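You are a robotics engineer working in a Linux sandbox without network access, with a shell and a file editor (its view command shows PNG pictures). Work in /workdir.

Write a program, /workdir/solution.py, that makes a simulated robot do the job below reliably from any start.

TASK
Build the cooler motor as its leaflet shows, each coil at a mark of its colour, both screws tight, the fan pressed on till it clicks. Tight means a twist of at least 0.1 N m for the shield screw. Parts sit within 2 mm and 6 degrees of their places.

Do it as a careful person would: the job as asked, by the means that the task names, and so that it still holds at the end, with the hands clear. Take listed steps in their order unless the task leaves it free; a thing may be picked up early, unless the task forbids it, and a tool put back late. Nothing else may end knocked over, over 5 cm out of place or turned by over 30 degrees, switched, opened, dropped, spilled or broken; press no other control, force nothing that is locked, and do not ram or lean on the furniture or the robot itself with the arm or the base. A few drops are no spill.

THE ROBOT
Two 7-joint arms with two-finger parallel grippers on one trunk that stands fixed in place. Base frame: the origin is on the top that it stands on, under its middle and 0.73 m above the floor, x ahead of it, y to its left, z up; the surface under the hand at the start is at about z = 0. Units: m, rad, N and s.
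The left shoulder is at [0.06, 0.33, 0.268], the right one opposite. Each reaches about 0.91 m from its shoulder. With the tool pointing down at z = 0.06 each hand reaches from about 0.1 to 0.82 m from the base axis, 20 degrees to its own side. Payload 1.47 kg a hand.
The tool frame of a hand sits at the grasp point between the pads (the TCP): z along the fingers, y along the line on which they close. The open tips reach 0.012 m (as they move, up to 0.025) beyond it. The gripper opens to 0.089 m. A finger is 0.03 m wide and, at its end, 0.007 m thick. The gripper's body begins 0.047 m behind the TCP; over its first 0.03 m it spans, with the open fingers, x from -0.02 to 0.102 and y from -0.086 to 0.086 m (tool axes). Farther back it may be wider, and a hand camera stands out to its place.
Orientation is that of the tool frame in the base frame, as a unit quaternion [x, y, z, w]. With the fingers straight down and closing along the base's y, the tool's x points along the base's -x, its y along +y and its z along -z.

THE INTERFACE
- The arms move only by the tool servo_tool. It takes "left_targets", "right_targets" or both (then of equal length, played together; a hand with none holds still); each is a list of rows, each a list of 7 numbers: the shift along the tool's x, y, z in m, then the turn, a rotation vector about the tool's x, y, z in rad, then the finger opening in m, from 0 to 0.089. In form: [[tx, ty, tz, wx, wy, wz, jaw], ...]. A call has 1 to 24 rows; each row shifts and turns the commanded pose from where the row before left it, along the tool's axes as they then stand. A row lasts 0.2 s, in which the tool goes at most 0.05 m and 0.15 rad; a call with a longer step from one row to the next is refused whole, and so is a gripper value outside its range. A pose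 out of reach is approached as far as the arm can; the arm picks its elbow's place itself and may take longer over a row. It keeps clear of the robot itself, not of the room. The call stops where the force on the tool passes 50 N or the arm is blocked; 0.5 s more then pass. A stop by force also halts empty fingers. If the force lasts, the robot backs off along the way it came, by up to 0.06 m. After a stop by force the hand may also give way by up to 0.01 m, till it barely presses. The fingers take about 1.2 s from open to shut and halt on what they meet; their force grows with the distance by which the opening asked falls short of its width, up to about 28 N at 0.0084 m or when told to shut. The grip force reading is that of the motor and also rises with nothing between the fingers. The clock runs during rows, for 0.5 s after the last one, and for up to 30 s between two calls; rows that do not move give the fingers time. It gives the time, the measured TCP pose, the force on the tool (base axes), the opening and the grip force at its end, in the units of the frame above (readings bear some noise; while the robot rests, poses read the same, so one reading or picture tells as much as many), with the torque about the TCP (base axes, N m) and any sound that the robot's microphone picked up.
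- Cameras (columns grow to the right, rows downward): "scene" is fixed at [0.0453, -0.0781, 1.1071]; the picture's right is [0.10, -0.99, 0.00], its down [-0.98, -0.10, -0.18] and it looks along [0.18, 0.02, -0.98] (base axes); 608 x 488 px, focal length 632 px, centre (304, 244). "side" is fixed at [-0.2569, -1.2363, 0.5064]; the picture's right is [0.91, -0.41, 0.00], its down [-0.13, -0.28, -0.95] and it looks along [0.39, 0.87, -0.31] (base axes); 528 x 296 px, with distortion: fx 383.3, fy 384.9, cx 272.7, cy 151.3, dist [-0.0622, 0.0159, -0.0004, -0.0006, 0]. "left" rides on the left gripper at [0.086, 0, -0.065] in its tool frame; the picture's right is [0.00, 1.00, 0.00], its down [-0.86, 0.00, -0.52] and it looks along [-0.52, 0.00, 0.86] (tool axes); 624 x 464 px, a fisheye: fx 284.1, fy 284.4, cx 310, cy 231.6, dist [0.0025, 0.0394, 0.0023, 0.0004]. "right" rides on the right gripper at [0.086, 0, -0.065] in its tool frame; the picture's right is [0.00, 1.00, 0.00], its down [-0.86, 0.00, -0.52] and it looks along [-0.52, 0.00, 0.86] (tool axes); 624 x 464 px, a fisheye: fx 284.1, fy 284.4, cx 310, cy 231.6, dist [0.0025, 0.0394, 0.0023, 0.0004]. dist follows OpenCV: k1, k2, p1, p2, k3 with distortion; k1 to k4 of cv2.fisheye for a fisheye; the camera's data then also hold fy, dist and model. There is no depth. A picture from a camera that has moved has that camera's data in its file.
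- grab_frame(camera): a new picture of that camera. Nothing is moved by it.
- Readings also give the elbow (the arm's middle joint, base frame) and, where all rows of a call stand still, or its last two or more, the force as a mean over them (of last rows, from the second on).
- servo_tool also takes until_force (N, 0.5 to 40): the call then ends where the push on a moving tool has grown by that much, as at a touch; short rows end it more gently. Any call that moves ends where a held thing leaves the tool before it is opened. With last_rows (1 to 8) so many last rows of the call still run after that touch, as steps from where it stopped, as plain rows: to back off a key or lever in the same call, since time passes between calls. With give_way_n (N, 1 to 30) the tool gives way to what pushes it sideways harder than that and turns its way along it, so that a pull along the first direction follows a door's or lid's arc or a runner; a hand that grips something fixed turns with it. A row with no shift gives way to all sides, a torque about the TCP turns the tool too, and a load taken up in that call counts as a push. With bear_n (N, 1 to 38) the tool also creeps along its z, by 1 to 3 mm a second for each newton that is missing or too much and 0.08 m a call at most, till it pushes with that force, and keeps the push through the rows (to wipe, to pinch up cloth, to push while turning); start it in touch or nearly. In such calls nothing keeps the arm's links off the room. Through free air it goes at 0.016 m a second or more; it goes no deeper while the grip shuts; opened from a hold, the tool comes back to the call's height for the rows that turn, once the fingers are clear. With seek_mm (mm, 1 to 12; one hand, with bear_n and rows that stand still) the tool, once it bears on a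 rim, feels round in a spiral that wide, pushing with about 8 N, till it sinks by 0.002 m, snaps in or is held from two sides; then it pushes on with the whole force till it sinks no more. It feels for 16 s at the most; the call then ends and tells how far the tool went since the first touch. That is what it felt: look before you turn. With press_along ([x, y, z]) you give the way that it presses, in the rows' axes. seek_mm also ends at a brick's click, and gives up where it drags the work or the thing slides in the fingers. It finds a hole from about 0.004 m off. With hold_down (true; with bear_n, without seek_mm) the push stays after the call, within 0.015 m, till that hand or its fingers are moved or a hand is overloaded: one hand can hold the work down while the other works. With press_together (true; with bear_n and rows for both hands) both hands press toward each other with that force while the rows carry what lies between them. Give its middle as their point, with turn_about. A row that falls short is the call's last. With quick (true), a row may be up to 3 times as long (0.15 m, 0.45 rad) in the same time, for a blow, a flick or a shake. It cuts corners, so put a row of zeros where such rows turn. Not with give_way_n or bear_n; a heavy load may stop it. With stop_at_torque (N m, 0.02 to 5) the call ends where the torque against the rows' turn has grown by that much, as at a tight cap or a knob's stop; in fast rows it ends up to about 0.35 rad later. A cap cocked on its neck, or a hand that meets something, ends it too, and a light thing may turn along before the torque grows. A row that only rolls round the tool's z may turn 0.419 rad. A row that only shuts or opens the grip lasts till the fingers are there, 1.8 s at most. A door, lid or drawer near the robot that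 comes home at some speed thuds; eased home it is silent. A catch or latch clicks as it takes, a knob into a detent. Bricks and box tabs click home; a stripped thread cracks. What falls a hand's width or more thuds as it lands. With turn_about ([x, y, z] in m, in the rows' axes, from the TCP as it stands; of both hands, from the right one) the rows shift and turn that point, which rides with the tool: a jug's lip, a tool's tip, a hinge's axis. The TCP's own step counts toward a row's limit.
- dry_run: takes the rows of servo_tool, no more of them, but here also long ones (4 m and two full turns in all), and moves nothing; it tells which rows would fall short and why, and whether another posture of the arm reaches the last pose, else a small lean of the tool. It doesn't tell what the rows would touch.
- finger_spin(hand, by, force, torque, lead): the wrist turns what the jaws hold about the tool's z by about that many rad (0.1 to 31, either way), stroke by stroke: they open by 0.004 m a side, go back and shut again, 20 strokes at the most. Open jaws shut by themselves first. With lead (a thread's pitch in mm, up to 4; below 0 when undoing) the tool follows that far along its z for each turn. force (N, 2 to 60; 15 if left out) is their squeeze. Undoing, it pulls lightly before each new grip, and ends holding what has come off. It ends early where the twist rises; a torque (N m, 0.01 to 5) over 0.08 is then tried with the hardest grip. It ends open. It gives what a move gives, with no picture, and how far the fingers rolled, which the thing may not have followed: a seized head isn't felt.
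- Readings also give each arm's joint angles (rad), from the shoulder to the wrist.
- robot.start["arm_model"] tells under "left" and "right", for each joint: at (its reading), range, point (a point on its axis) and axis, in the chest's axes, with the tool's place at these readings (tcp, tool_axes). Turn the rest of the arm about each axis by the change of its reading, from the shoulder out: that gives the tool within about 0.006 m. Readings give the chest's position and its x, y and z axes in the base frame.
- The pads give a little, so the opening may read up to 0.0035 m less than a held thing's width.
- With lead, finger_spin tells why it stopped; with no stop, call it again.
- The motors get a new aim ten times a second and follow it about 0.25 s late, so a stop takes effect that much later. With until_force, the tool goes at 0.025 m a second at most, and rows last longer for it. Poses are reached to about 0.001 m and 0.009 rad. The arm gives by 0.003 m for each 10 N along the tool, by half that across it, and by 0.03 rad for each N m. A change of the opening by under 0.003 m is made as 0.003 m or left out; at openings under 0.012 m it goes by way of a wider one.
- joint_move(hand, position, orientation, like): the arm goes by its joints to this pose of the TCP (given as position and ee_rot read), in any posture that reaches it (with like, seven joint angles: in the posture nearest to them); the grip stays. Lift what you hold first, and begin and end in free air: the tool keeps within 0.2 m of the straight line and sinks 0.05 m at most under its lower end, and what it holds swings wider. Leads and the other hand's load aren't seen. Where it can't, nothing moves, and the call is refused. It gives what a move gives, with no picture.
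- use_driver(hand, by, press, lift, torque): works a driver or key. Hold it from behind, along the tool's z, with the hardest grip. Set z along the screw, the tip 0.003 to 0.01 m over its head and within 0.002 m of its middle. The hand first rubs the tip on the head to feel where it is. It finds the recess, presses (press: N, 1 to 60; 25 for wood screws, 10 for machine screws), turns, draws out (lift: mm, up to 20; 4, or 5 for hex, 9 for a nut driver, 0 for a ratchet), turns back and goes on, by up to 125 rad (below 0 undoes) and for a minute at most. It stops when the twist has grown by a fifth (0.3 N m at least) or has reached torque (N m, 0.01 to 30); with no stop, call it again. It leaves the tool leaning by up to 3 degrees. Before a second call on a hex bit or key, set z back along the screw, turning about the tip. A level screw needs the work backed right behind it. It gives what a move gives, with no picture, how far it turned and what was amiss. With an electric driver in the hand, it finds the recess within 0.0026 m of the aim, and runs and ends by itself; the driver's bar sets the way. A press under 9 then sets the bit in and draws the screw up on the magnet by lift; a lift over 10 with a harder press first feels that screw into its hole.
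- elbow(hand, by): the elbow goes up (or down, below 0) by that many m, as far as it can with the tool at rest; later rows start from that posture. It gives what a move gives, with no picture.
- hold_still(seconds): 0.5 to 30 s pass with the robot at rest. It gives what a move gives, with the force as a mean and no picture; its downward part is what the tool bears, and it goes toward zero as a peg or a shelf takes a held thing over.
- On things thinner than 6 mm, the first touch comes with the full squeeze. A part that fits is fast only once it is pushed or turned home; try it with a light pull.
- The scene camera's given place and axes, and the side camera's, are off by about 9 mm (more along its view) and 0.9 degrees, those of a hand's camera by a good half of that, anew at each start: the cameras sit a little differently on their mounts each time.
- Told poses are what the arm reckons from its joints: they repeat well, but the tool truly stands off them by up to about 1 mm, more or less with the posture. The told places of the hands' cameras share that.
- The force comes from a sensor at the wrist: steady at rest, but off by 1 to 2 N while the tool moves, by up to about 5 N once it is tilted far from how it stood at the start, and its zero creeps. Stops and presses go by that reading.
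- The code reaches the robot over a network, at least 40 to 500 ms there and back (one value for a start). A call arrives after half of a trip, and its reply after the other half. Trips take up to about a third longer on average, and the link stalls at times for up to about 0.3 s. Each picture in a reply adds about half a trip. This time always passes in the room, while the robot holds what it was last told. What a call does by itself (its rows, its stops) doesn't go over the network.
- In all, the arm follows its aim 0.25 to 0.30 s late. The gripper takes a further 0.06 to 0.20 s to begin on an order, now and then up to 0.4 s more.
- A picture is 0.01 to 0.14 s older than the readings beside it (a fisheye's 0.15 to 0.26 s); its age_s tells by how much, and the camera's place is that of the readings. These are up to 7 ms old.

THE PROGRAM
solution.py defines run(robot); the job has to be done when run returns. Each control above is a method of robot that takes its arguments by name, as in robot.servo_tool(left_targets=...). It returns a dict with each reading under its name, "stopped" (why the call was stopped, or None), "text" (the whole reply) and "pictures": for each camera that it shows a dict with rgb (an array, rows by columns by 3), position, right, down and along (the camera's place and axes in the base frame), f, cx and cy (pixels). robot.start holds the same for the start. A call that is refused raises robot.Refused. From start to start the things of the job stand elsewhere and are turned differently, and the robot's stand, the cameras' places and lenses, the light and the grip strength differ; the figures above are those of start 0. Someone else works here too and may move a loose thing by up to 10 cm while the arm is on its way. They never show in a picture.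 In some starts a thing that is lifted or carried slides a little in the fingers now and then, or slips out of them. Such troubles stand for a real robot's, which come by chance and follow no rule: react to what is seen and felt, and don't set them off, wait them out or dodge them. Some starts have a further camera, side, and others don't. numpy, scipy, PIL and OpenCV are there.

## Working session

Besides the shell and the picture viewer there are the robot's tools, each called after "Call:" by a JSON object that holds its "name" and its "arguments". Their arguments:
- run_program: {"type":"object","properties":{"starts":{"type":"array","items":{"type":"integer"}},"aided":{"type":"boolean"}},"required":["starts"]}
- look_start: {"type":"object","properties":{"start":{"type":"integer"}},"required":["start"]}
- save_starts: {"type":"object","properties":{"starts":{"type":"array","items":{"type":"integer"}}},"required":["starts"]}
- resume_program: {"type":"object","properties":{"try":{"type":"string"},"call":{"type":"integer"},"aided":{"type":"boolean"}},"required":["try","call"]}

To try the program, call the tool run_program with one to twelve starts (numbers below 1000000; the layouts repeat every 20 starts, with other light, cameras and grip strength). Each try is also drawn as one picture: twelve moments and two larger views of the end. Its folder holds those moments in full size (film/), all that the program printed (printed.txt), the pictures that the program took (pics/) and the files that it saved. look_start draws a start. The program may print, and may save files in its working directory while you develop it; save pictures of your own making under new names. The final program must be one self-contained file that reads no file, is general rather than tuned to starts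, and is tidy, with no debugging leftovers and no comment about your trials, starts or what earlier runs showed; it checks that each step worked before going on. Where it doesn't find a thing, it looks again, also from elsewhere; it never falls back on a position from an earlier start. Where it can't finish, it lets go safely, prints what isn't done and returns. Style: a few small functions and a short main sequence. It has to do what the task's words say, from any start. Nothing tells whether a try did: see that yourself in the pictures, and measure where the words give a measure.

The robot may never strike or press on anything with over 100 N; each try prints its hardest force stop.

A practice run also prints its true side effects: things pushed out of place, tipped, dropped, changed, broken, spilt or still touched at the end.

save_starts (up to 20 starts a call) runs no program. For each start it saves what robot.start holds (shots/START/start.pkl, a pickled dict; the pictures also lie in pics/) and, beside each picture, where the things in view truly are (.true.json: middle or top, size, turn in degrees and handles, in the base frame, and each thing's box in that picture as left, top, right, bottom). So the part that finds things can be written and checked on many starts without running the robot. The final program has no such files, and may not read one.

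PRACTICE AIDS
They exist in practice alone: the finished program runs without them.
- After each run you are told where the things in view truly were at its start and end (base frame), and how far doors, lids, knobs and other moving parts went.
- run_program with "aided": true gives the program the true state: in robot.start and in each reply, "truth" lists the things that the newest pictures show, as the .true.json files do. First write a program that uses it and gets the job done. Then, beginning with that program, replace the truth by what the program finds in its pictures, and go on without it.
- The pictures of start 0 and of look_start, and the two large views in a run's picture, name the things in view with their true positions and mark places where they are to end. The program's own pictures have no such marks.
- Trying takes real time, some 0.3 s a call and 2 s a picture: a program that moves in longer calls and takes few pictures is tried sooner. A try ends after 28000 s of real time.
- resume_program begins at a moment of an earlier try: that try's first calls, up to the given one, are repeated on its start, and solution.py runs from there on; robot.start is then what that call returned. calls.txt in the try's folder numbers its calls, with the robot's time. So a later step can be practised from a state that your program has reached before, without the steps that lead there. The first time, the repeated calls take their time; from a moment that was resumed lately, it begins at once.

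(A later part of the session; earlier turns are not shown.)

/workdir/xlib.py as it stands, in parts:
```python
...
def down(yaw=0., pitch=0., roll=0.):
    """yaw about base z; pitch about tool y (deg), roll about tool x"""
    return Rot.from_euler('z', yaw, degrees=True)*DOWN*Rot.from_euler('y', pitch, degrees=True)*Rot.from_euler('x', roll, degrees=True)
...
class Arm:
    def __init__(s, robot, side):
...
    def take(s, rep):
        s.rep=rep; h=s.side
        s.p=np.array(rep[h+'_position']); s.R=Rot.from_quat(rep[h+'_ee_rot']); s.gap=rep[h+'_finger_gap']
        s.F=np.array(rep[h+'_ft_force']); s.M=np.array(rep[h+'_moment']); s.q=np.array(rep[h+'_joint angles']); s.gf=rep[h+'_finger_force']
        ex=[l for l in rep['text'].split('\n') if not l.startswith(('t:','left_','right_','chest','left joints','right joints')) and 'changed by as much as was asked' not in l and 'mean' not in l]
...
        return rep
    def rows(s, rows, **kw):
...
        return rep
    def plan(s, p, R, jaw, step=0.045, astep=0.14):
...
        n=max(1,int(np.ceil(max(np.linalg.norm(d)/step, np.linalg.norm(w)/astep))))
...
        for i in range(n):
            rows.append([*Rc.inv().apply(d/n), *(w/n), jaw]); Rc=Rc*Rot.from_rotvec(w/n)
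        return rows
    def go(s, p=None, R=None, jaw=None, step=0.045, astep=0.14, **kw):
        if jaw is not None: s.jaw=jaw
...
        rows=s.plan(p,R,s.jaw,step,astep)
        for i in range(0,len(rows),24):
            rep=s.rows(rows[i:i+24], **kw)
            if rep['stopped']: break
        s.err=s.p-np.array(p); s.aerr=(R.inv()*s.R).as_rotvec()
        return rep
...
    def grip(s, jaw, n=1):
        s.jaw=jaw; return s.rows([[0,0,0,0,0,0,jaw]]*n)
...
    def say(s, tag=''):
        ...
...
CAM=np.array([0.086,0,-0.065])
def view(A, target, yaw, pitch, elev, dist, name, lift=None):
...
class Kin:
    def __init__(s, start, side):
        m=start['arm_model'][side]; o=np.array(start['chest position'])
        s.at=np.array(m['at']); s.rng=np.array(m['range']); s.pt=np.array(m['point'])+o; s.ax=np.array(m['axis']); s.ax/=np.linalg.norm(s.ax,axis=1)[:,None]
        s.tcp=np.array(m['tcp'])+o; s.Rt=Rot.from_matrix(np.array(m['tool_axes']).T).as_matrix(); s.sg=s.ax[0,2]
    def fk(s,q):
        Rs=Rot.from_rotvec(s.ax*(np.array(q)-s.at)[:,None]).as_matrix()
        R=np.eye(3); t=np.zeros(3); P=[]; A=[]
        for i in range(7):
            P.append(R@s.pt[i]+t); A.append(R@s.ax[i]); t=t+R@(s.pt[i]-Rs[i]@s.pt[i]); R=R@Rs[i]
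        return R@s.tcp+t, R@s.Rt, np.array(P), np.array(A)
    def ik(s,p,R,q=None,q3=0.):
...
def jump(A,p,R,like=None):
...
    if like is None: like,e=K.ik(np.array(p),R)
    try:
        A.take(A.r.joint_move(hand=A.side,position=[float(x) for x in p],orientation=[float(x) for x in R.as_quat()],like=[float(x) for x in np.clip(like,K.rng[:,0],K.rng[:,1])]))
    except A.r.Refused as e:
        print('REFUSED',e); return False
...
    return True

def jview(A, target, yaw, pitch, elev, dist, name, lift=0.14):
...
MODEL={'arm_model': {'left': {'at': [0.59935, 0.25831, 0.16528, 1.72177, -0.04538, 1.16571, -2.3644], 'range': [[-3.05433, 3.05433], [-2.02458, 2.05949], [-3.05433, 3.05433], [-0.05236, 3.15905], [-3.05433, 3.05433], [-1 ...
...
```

View /workdir/v/a.jpg

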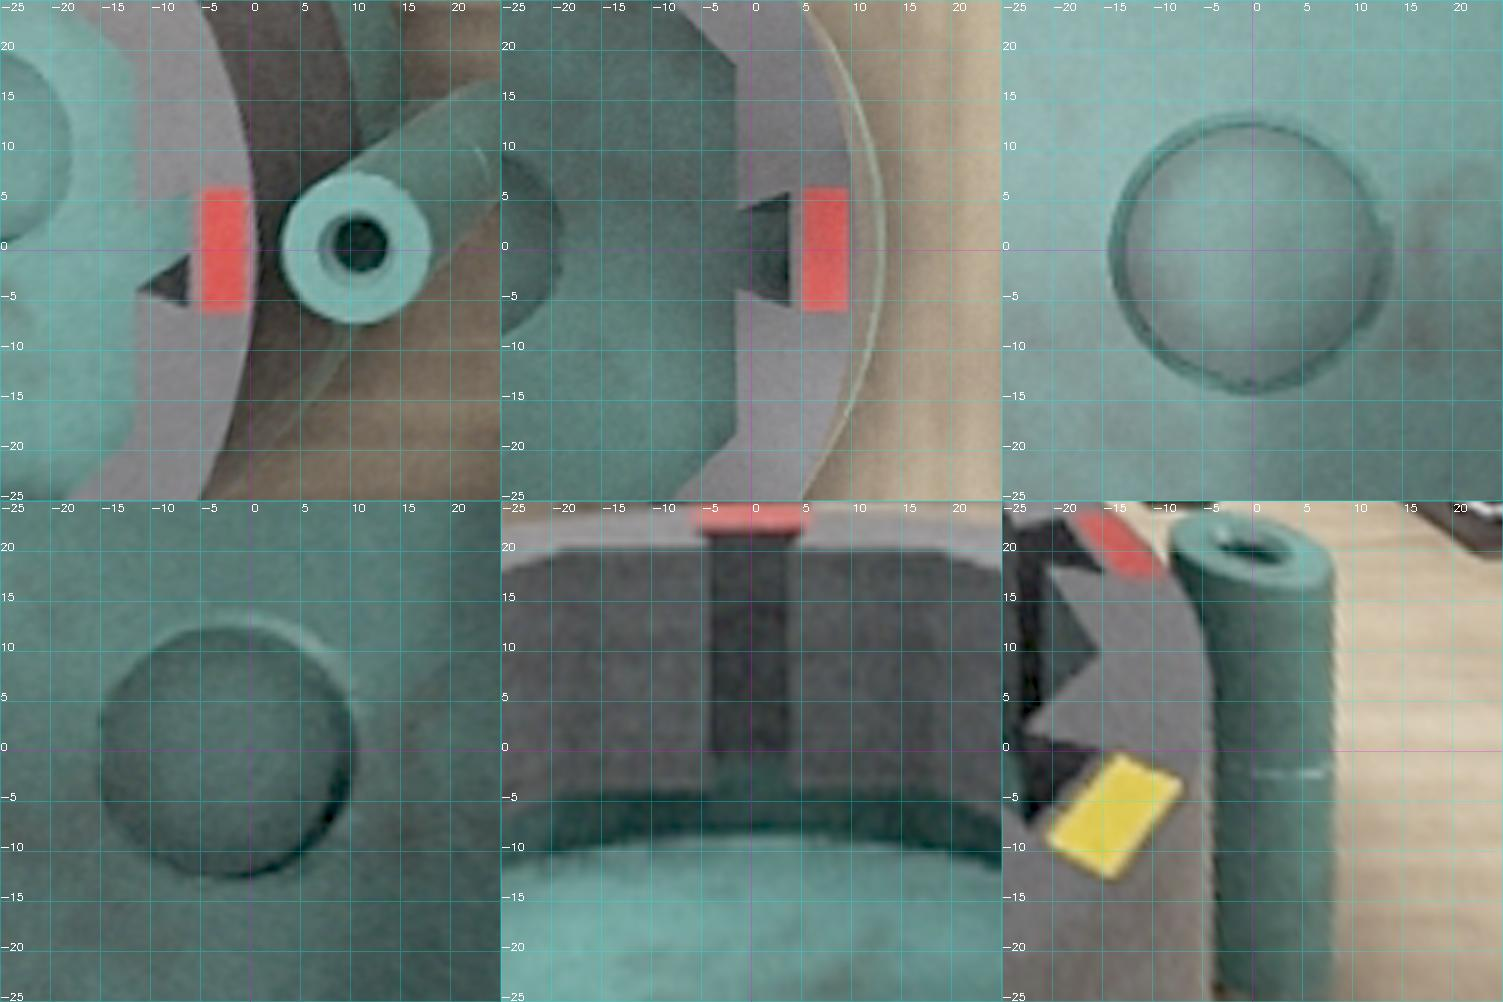

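```bash
cd /workdir
python3 - <<'E'
s=open('xlib.py').read()
a=s.index('class Arm'); b=s.index("CAM=np.array")
new='''def reach(g): return float(np.interp(g,[0,.016,.026,.036,.05,.07,.089],[.0248,.0251,.025,.0244,.0226,.0186,.0124]))
class Arm:
    def __init__(s, robot, side):
        s.r=robot; s.side=side; s.take(robot.start); s.jaw=min(0.089,s.gap) if s.gf<8 else 0.; s.sync()
    def sync(s): s.cp=s.p.copy(); s.cR=s.R
    def take(s, rep):
        s.rep=rep; h=s.side
        s.p=np.array(rep[h+'_position']); s.R=Rot.from_quat(rep[h+'_ee_rot']); s.gap=rep[h+'_finger_gap']
        s.F=np.array(rep[h+'_ft_force']); s.M=np.array(rep[h+'_moment']); s.q=np.array(rep[h+'_joint angles']); s.gf=rep[h+'_finger_force']
        ex=[l for l in rep['text'].split('\\n') if not l.startswith(('t:','left_','right_','chest','left joints','right joints')) and 'changed by as much as was asked' not in l and 'mean' not in l]
        if ex: print('   >>',rep['t'],ex)
        return rep
    def rows(s, rows, **kw):
        p0=s.cp.copy()
        rep=s.take(s.r.servo_tool(**{s.side+'_targets':[[float(x) for x in r] for r in rows]}, **kw))
        for r in rows: s.cp=s.cp+s.cR.apply(r[:3]); s.cR=s.cR*Rot.from_rotvec(r[3:6])
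        if rep['stopped'] and 'until_force' in kw and 'on the row' in rep['stopped']:
            d=s.cp-p0; d/=np.linalg.norm(d); s.cp=p0+d*((s.p-p0)@d)
        elif rep['stopped'] or 'bear_n' in kw or 'give_way_n' in kw: s.sync()
        return rep
    def plan(s, p, R, jaw, step=0.045, astep=0.14):
        d=np.array(p)-s.cp; w=(s.cR.inv()*R).as_rotvec()
        n=max(1,int(np.ceil(max(np.linalg.norm(d)/step, np.linalg.norm(w)/astep))))
        rows=[]; Rc=s.cR
        for i in range(n):
            rows.append([*Rc.inv().apply(d/n), *(w/n), jaw]); Rc=Rc*Rot.from_rotvec(w/n)
        return rows
    def go(s, p=None, R=None, jaw=None, step=0.045, astep=0.14, **kw):
        if jaw is not None: s.jaw=jaw
        p=s.cp if p is None else p; R=s.cR if R is None else R
        rows=s.plan(p,R,s.jaw,step,astep)
        for i in range(0,len(rows),24):
            rep=s.rows(rows[i:i+24], **kw)
            if rep['stopped']: break
        s.err=s.p-np.array(p); s.aerr=(R.inv()*s.R).as_rotvec()
        return rep
    def z(s,z,**kw): return s.go([*s.cp[:2],z],**kw)
    def grip(s, jaw, n=1):
        s.jaw=jaw; return s.rows([[0,0,0,0,0,0,jaw]]*n)
    def still(s,n=3,**kw): return s.rows([[0,0,0,0,0,0,s.jaw]]*n,**kw)
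    def say(s, tag=''):
        print(tag, s.side[0],'t',s.rep['t'],'p',s.p*1000,'F',s.F,'M',s.M,'gap',s.gap,'gf',s.gf,'STOP' if s.rep['stopped'] else '')
    def snap(s, name, cam=None):
        cam=cam or s.side
        rep=s.r.grab_frame(camera=cam); pic=rep['pictures'][cam]
        pic=dict(pic); pic['tcp']=s.p; pic['rot']=s.R.as_quat(); pic['gap']=s.gap; pic['truth']=rep.get('truth'); pic['q']=s.q
        pickle.dump(pic, open(name+'.pkl','wb'))
        return pic
    def true(s,i,show=True):
        t=s.rep['truth'][i]
        if show: print('   TRUE',t['name'],t['centre'],t['yaw'],t['tilt'],t['foot_top_z'])
        return np.array(t['centre']),t['yaw']
'''
s=s[:a]+new+s[b:]
s=s.replace("A.err=A.p-p; A.like=like","A.err=A.p-p; A.like=like; A.cp=np.array(p,float); A.cR=R")
s=s.replace("K=Kin(START.get('s',A.r.start),A.side)","K=Kin(MODEL,A.side)").replace("START={}","")
import pickle
d=pickle.load(open('shots/0/start.pkl','rb'))
s+="MODEL="+repr({'arm_model':d['arm_model'],'chest position':d['chest position']})+"\n"
s+='''def natural(A,p):
    b=np.array([0.06,0.33 if A.side=='left' else -0.33]); return np.degrees(np.arctan2(p[1]-b[1],p[0]-b[0]))+180
def wrapd(a): return (a+180)%360-180
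def apick(A,i,yaw,tipz,opening,width,off=0.):
    c,y=A.true(i)
    for k in range(3):
        p=c+off*np.array([np.cos(np.radians(y)),np.sin(np.radians(y)),0]); Y=yaw(y) if callable(yaw) else yaw
        jump(A,np.array([*p[:2],tipz+0.08]),down(Y)); A.grip(opening)
        A.snap(f'pre{i}'); A.still(1)
        c2,y=A.true(i,False)
        if np.linalg.norm(c2-c)<0.001: break
        c=c2; print('MOVED')
    A.z(tipz+reach(width),step=0.015); A.say('at'); A.snap(f'at{i}'); A.grip(0.); A.say('gripped'); A.z(0.13,step=0.02); A.say('lifted'); A.snap(f'held{i}'); A.still(1); A.true(i)
'''
open('xlib.py','w').write(s)
E
cat > e5.py <<'E'
def run(robot):
    L=Arm(robot,'left'); R=Arm(robot,'right')
    H=np.array([0.355,-0.0897])
    jump(L,np.array([0.3,0.3,0.25]),down(180))
    apick(R,0,180,0.013,0.036,0.026)
    jump(R,np.array([*H,0.10]),down(180)); R.z(0.045); R.snap('w_over')
    R.z(0.025,step=0.002,until_force=3); R.say('touch'); R.snap('w_touch'); R.grip(0.033); R.z(0.08); R.snap('w_in'); R.z(0.12); R.true(0)
    apick(R,1,180,0.018,0.036,0.026)
    jump(R,np.array([*H,0.10]),down(180)); R.z(0.048); R.snap('b_over')
    R.z(0.025,step=0.002,until_force=4); R.say('touch'); R.snap('b_touch'); R.still(1); R.true(1)
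    R.still(3,bear_n=10,seek_mm=3); R.say('seek'); R.snap('b_seek'); R.grip(0.033); R.true(1); R.z(0.08); R.snap('b_in'); R.z(0.12); R.true(1)
    jump(R,np.array([0.3,-0.35,0.2]),down(180))
    for i,a in ((2,90),(6,180),(5,135)):
        c,y=L.true(i)
        sg=min((90,-90),key=lambda s:max(abs(wrapd(y+s-natural(L,c))),abs(wrapd(a+s-natural(L,H)))))
        apick(L,i,lambda y:y+sg,0.033,0.034,0.017,-0.001)
        u=np.array([np.cos(np.radians(a)),np.sin(np.radians(a))])
        jump(L,np.array([*(H+0.0341*u),0.13]),down(a+sg)); L.z(0.102); L.snap(f'over{i}'); L.say('over')
        L.z(0.075,step=0.002,until_force=4); L.say('touch'); L.snap(f'touch{i}'); L.still(1); L.true(i)
        if L.p[2]>0.08:
            L.still(3,bear_n=8,seek_mm=3); L.say('seek'); L.snap(f'seek{i}'); L.still(1); L.true(i)
        L.grip(0.024); L.z(0.12); L.snap(f'in{i}'); L.still(1); L.true(i)
    jump(L,np.array([H[0]-0.075,H[1],0.12]),down(90)); L.grip(0.0); L.z(0.045); L.go([H[0]-0.05,H[1],0.045],step=0.002,until_force=15); L.say('push'); L.go([H[0]-0.075,H[1],0.045]); L.z(0.15); L.snap('end'); L.still(1); L.true(1)
E
cat xlib.py e5.py > solution.py
```

```text
(no output)
```

Call:
{"name": "run_program", "arguments": {"starts": [0], "aided": true}}

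```text
start 0: the program ran to its end; ended at 173 s after 111 calls; force stops 0; side effects: none; picture: runs/006_start0/film.png
truly, at the start (base frame, m): blued spring washer middle [0.24, -0.272, 0.015], turned -90.0 degrees; sealed motor bearing middle [0.24, -0.327, 0.018], turned -90.0 degrees; red pole coil middle [0.259, 0.05, 0.02], turned -99.0 degrees; yellow pole coil middle [0.316, 0.023, 0.02], turned -43.0 degrees; red pole coil middle [0.092, 0.008, 0.02], turned -97.0 degrees; yellow pole coil middle [0.289, 0.103, 0.02], turned -35.0 degrees; red pole coil middle [0.155, 0.179, 0.02], turned -37.0 degrees; yellow pole coil middle [0.307, 0.202, 0.02], turned -12.0 degrees; red pole coil middle [0.163, 0.232, 0.02], turned 83.0 degrees; yellow pole coil middle [0.224, 0.175, 0.02], turned -178.0 degrees; cage rotor middle [0.527, -0.387, 0.042], turned -80.0 degrees; brass rotor spacer middle [0.171, -0.457, 0.005], turned -79.0 degrees; sealed motor bearing middle [0.24, -0.383, 0.018], turned -90.0 degrees; upper motor shield middle [0.435, 0.075, 0.013], turned -10.0 degrees; black water slinger middle [0.483, -0.156, 0.003], turned -38.0 degrees; shield screw middle [0.334, -0.278, 0.004], turned 94.0 degrees
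truly, at the end (base frame, m): blued spring washer middle [0.368, -0.09, 0.006], turned -88.0 degrees; sealed motor bearing middle [0.24, -0.327, 0.018], turned -90.0 degrees; red pole coil middle [0.367, -0.055, 0.03], turned 93.0 degrees; yellow pole coil middle [0.316, 0.023, 0.02], turned -43.0 degrees; red pole coil middle [0.092, 0.008, 0.02], turned -97.0 degrees; yellow pole coil middle [0.342, -0.065, 0.03], turned 137.0 degrees; red pole coil middle [0.334, -0.091, 0.03], turned -178.0 degrees; yellow pole coil middle [0.307, 0.202, 0.02], turned -12.0 degrees; red pole coil middle [0.163, 0.232, 0.02], turned 83.0 degrees; yellow pole coil middle [0.224, 0.175, 0.02], turned -178.0 degrees; cage rotor middle [0.527, -0.387, 0.042], turned -80.0 degrees; brass rotor spacer middle [0.171, -0.457, 0.005], turned -79.0 degrees; sealed motor bearing middle [0.24, -0.383, 0.018], turned -90.0 degrees; upper motor shield middle [0.435, 0.075, 0.013], turned -10.0 degrees; black water slinger middle [0.483, -0.156, 0.003], turned -38.0 degrees; shield screw middle [0.334, -0.278, 0.004], turned 94.0 degrees
[0.259, 0.05, 0.02] -99.0 0 [0.0, 0.04]
at l t 79.9 p [258.9  51.1  57.5] F [ 0.2 -0.2  0.5] M [0.02 0.03 0.01] gap 0.0339 gf 0.0 
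gripped l t 82.0 p [259.   51.   57.8] F [ 0.2 -0.4  0.5] M [0.02 0.04 0.01] gap 0.0165 gf 27.9 
lifted l t 83.6 p [258.7  51.1 130.4] F [ 0.2 -0.1 -0.8] M [0.02 0.04 0.  ] gap 0.0165 gf 27.7 
   TRUE red pole coil [0.259, 0.05, 0.092] -99.0 0 [0.072, 0.112]
over l t 90.6 p [355.4 -55.7 102. ] F [ 0.1 -0.3 -0.3] M [0.05 0.01 0.01] gap 0.0165 gf 28.0 
touch l t 94.7 p [354.8 -55.9  75.1] F [ 0.2 -0.4 -0.7] M [0.06 0.04 0.01] gap 0.0165 gf 27.8 
   TRUE red pole coil [0.355, -0.055, 0.038] 90.0 0 [0.018, 0.058]
   TRUE red pole coil [0.355, -0.055, 0.03] 92.0 0 [0.01, 0.05]
   TRUE red pole coil [0.155, 0.179, 0.02] -37.0 0 [0.0, 0.04]
   TRUE red pole coil [0.155, 0.179, 0.02] -37.0 0 [0.0, 0.04]
at l t 110.8 p [153.6 179.8  57.7] F [ 0.2 -0.4  0.8] M [0.05 0.04 0.  ] gap 0.0339 gf 0.0 
gripped l t 113.0 p [153.7 179.7  57.9] F [ 0.4 -0.2  0.5] M [0.04 0.06 0.01] gap 0.0165 gf 27.7 
lifted l t 114.7 p [153.7 179.9 130.2] F [ 0.3 -0.6 -0.5] M [0.1  0.04 0.  ] gap 0.0165 gf 27.7 
   TRUE red pole coil [0.155, 0.179, 0.092] -37.0 0 [0.072, 0.112]
over l t 121.9 p [321.1 -89.3 102.4] F [ 0.1 -0.2 -0.1] M [0.03 0.03 0.  ] gap 0.0165 gf 28.2 
touch l t 126.0 p [320.9 -89.6  75. ] F [ 0.  -0.4 -0.3] M [0.04 0.01 0.  ] gap 0.0165 gf 27.9 
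   TRUE red pole coil [0.32, -0.09, 0.037] -180.0 0 [0.017, 0.058]
   TRUE red pole coil [0.32, -0.09, 0.03] 180.0 0 [0.01, 0.05]
   TRUE yellow pole coil [0.289, 0.103, 0.02] -35.0 0 [0.0, 0.04]
   TRUE yellow pole coil [0.289, 0.103, 0.02] -35.0 0 [0.0, 0.04]
at l t 139.9 p [288.5 103.9  58.1] F [ 0.4 -0.6  0.7] M [0.09 0.06 0.  ] gap 0.0339 gf 0.0 
gripped l t 142.1 p [288.4 103.9  58.3] F [ 0.2 -0.6  0.6] M [0.09 0.03 0.  ] gap 0.0165 gf 28.8 
lifted l t 143.7 p [287.4 103.8 130.8] F [ 0.2 -0.7 -0.6] M [0.1  0.03 0.  ] gap 0.0165 gf 28.1 
   TRUE yellow pole coil [0.288, 0.103, 0.093] -35.0 1 [0.072, 0.113]
over l t 150.8 p [331.  -66.2 102.2] F [ 0.1 -0.4 -0.8] M [ 0.06  0.03 -0.01] gap 0.0165 gf 27.8 
touch l t 154.9 p [330.3 -65.6  75.4] F [-0.1 -0.4 -0.7] M [0.05 0.01 0.  ] gap 0.0165 gf 28.3 
   TRUE yellow pole coil [0.33, -0.065, 0.038] 135.0 1 [0.017, 0.058]
   TRUE yellow pole coil [0.33, -0.065, 0.03] 135.0 0 [0.01, 0.05]
push l t 168.9 p [299.1 -91.2  45.5] F [-8.9 -1.   2.8] M [ 0.07  0.05 -0.02] gap 0.0 gf 22.3 
   TRUE sealed motor bearing [0.24, -0.327, 0.018] -90.0 0 [0.014, 0.022]
```

```bash
cd /workdir; cut -c1-330 runs/006_start0/printed.txt
```

```text
   TRUE blued spring washer [0.24, -0.272, 0.015] -90.0 0 [0.014, 0.016]
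at r t 13.2 p [ 239.3 -271.5   37.7] F [ 0.1  0.1 -0.2] M [0.   0.   0.01] gap 0.036 gf 0.0 
gripped r t 15.1 p [ 239.4 -271.5   38. ] F [0.1 0.3 0. ] M [-0.02  0.01  0.01] gap 0.0255 gf 28.1 
lifted r t 17.0 p [ 239.7 -272.2  130.2] F [ 0.3 -0.1 -0.3] M [0.01 0.04 0.  ] gap 0.0255 gf 27.8 
   TRUE blued spring washer [0.24, -0.272, 0.107] -90.0 0 [0.106, 0.108]
touch r t 25.0 p [355.2 -89.6  35.4] F [ 0.1 -0.2  0.5] M [0.03 0.03 0.01] gap 0.0255 gf 28.0 STOP
   TRUE blued spring washer [0.355, -0.09, 0.006] -90.0 0 [0.005, 0.007]
   TRUE sealed motor bearing [0.24, -0.327, 0.018] -90.0 0 [0.014, 0.022]
REFUSED it found no way there; nothing moved
at r t 35.3 p [355.2 -89.6  42.9] F [ 0.   0.1 -0.4] M [-0.02 -0.01  0.01] gap 0.0363 gf 0.0 
gripped r t 37.4 p [355.  -89.7  42.9] F [ 0.1  0.3 -0.3] M [-0.04  0.01  0.01] gap 0.0 gf 20.2 
lifted r t 39.2 p [354.8 -89.6 129.8] F [-0.1 -0.4 -0.2] M [ 0.06 -0.03  0.  ] gap 0.0 gf 20.0 
   TRUE sealed motor bearing [0.24, -0.327, 0.018] -90.0 0 [0.014, 0.022]
touch r t 46.4 p [355.2 -89.3  34.6] F [ 0.1 -0.2  0.4] M [0.02 0.01 0.01] gap 0.0 gf 20.3 STOP
   TRUE sealed motor bearing [0.24, -0.327, 0.018] -90.0 0 [0.014, 0.022]
   >> 65.3 ['the right tool went since the first touch: [-0.0001, 0.0, 0.0]']
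seek r t 65.3 p [355.2 -89.3  34.6] F [ 0.4 -0.8  7.6] M [0.   0.09 0.02] gap 0.0 gf 20.3 
   TRUE sealed motor bearing [0.24, -0.327, 0.018] -90.0 0 [0.014, 0.022]
   TRUE sealed motor bearing [0.24, -0.327, 0.018] -90.0 0 [0.014, 0.022]
   TRUE red pole coil [0.259, 0.05, 0.02] -99.0 0 [0.0, 0.04]
   TRUE red pole coil [0.259, 0.05, 0.02] -99.0 0 [0.0, 0.04]
at l t 79.9 p [258.9  51.1  57.5] F [ 0.2 -0.2  0.5] M [0.02 0.03 0.01] gap 0.0339 gf 0.0 
gripped l t 82.0 p [259.   51.   57.8] F [ 0.2 -0.4  0.5] M [0.02 0.04 0.01] gap 0.0165 gf 27.9 
lifted l t 83.6 p [258.7  51.1 130.4] F [ 0.2 -0.1 -0.8] M [0.02 0.04 0.  ] gap 0.0165 gf 27.7 
   TRUE red pole coil [0.259, 0.05, 0.092] -99.0 0 [0.072, 0.112]
over l t 90.6 p [355.4 -55.7 102. ] F [ 0.1 -0.3 -0.3] M [0.05 0.01 0.01] gap 0.0165 gf 28.0 
touch l t 94.7 p [354.8 -55.9  75.1] F [ 0.2 -0.4 -0.7] M [0.06 0.04 0.01] gap 0.0165 gf 27.8 
   TRUE red pole coil [0.355, -0.055, 0.038] 90.0 0 [0.018, 0.058]
   TRUE red pole coil [0.355, -0.055, 0.03] 92.0 0 [0.01, 0.05]
   TRUE red pole coil [0.155, 0.179, 0.02] -37.0 0 [0.0, 0.04]
   TRUE red pole coil [0.155, 0.179, 0.02] -37.0 0 [0.0, 0.04]
at l t 110.8 p [153.6 179.8  57.7] F [ 0.2 -0.4  0.8] M [0.05 0.04 0.  ] gap 0.0339 gf 0.0 
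gripped l t 113.0 p [153.7 179.7  57.9] F [ 0.4 -0.2  0.5] M [0.04 0.06 0.01] gap 0.0165 gf 27.7 
lifted l t 114.7 p [153.7 179.9 130.2] F [ 0.3 -0.6 -0.5] M [0.1  0.04 0.  ] gap 0.0165 gf 27.7 
   TRUE red pole coil [0.155, 0.179, 0.092] -37.0 0 [0.072, 0.112]
over l t 121.9 p [321.1 -89.3 102.4] F [ 0.1 -0.2 -0.1] M [0.03 0.03 0.  ] gap 0.0165 gf 28.2 
touch l t 126.0 p [320.9 -89.6  75. ] F [ 0.  -0.4 -0.3] M [0.04 0.01 0.  ] gap 0.0165 gf 27.9 
   TRUE red pole coil [0.32, -0.09, 0.037] -180.0 0 [0.017, 0.058]
   TRUE red pole coil [0.32, -0.09, 0.03] 180.0 0 [0.01, 0.05]
   TRUE yellow pole coil [0.289, 0.103, 0.02] -35.0 0 [0.0, 0.04]
   TRUE yellow pole coil [0.289, 0.103, 0.02] -35.0 0 [0.0, 0.04]
at l t 139.9 p [288.5 103.9  58.1] F [ 0.4 -0.6  0.7] M [0.09 0.06 0.  ] gap 0.0339 gf 0.0 
gripped l t 142.1 p [288.4 103.9  58.3] F [ 0.2 -0.6  0.6] M [0.09 0.03 0.  ] gap 0.0165 gf 28.8 
lifted l t 143.7 p [287.4 103.8 130.8] F [ 0.2 -0.7 -0.6] M [0.1  0.03 0.  ] gap 0.0165 gf 28.1 
   TRUE yellow pole coil [0.288, 0.103, 0.093] -35.0 1 [0.072, 0.113]
over l t 150.8 p [331.  -66.2 102.2] F [ 0.1 -0.4 -0.8] M [ 0.06  0.03 -0.01] gap 0.0165 gf 27.8 
touch l t 154.9 p [330.3 -65.6  75.4] F [-0.1 -0.4 -0.7] M [0.05 0.01 0.  ] gap 0.0165 gf 28.3 
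   TRUE yellow pole coil [0.33, -0.065, 0.038] 135.0 1 [0.017, 0.058]
   TRUE yellow pole coil [0.33, -0.065, 0.03] 135.0 0 [0.01, 0.05]
push l t 168.9 p [299.1 -91.2  45.5] F [-8.9 -1.   2.8] M [ 0.07  0.05 -0.02] gap 0.0 gf 22.3 
   TRUE sealed motor bearing [0.24, -0.327, 0.018] -90.0 0 [0.014, 0.022]
```

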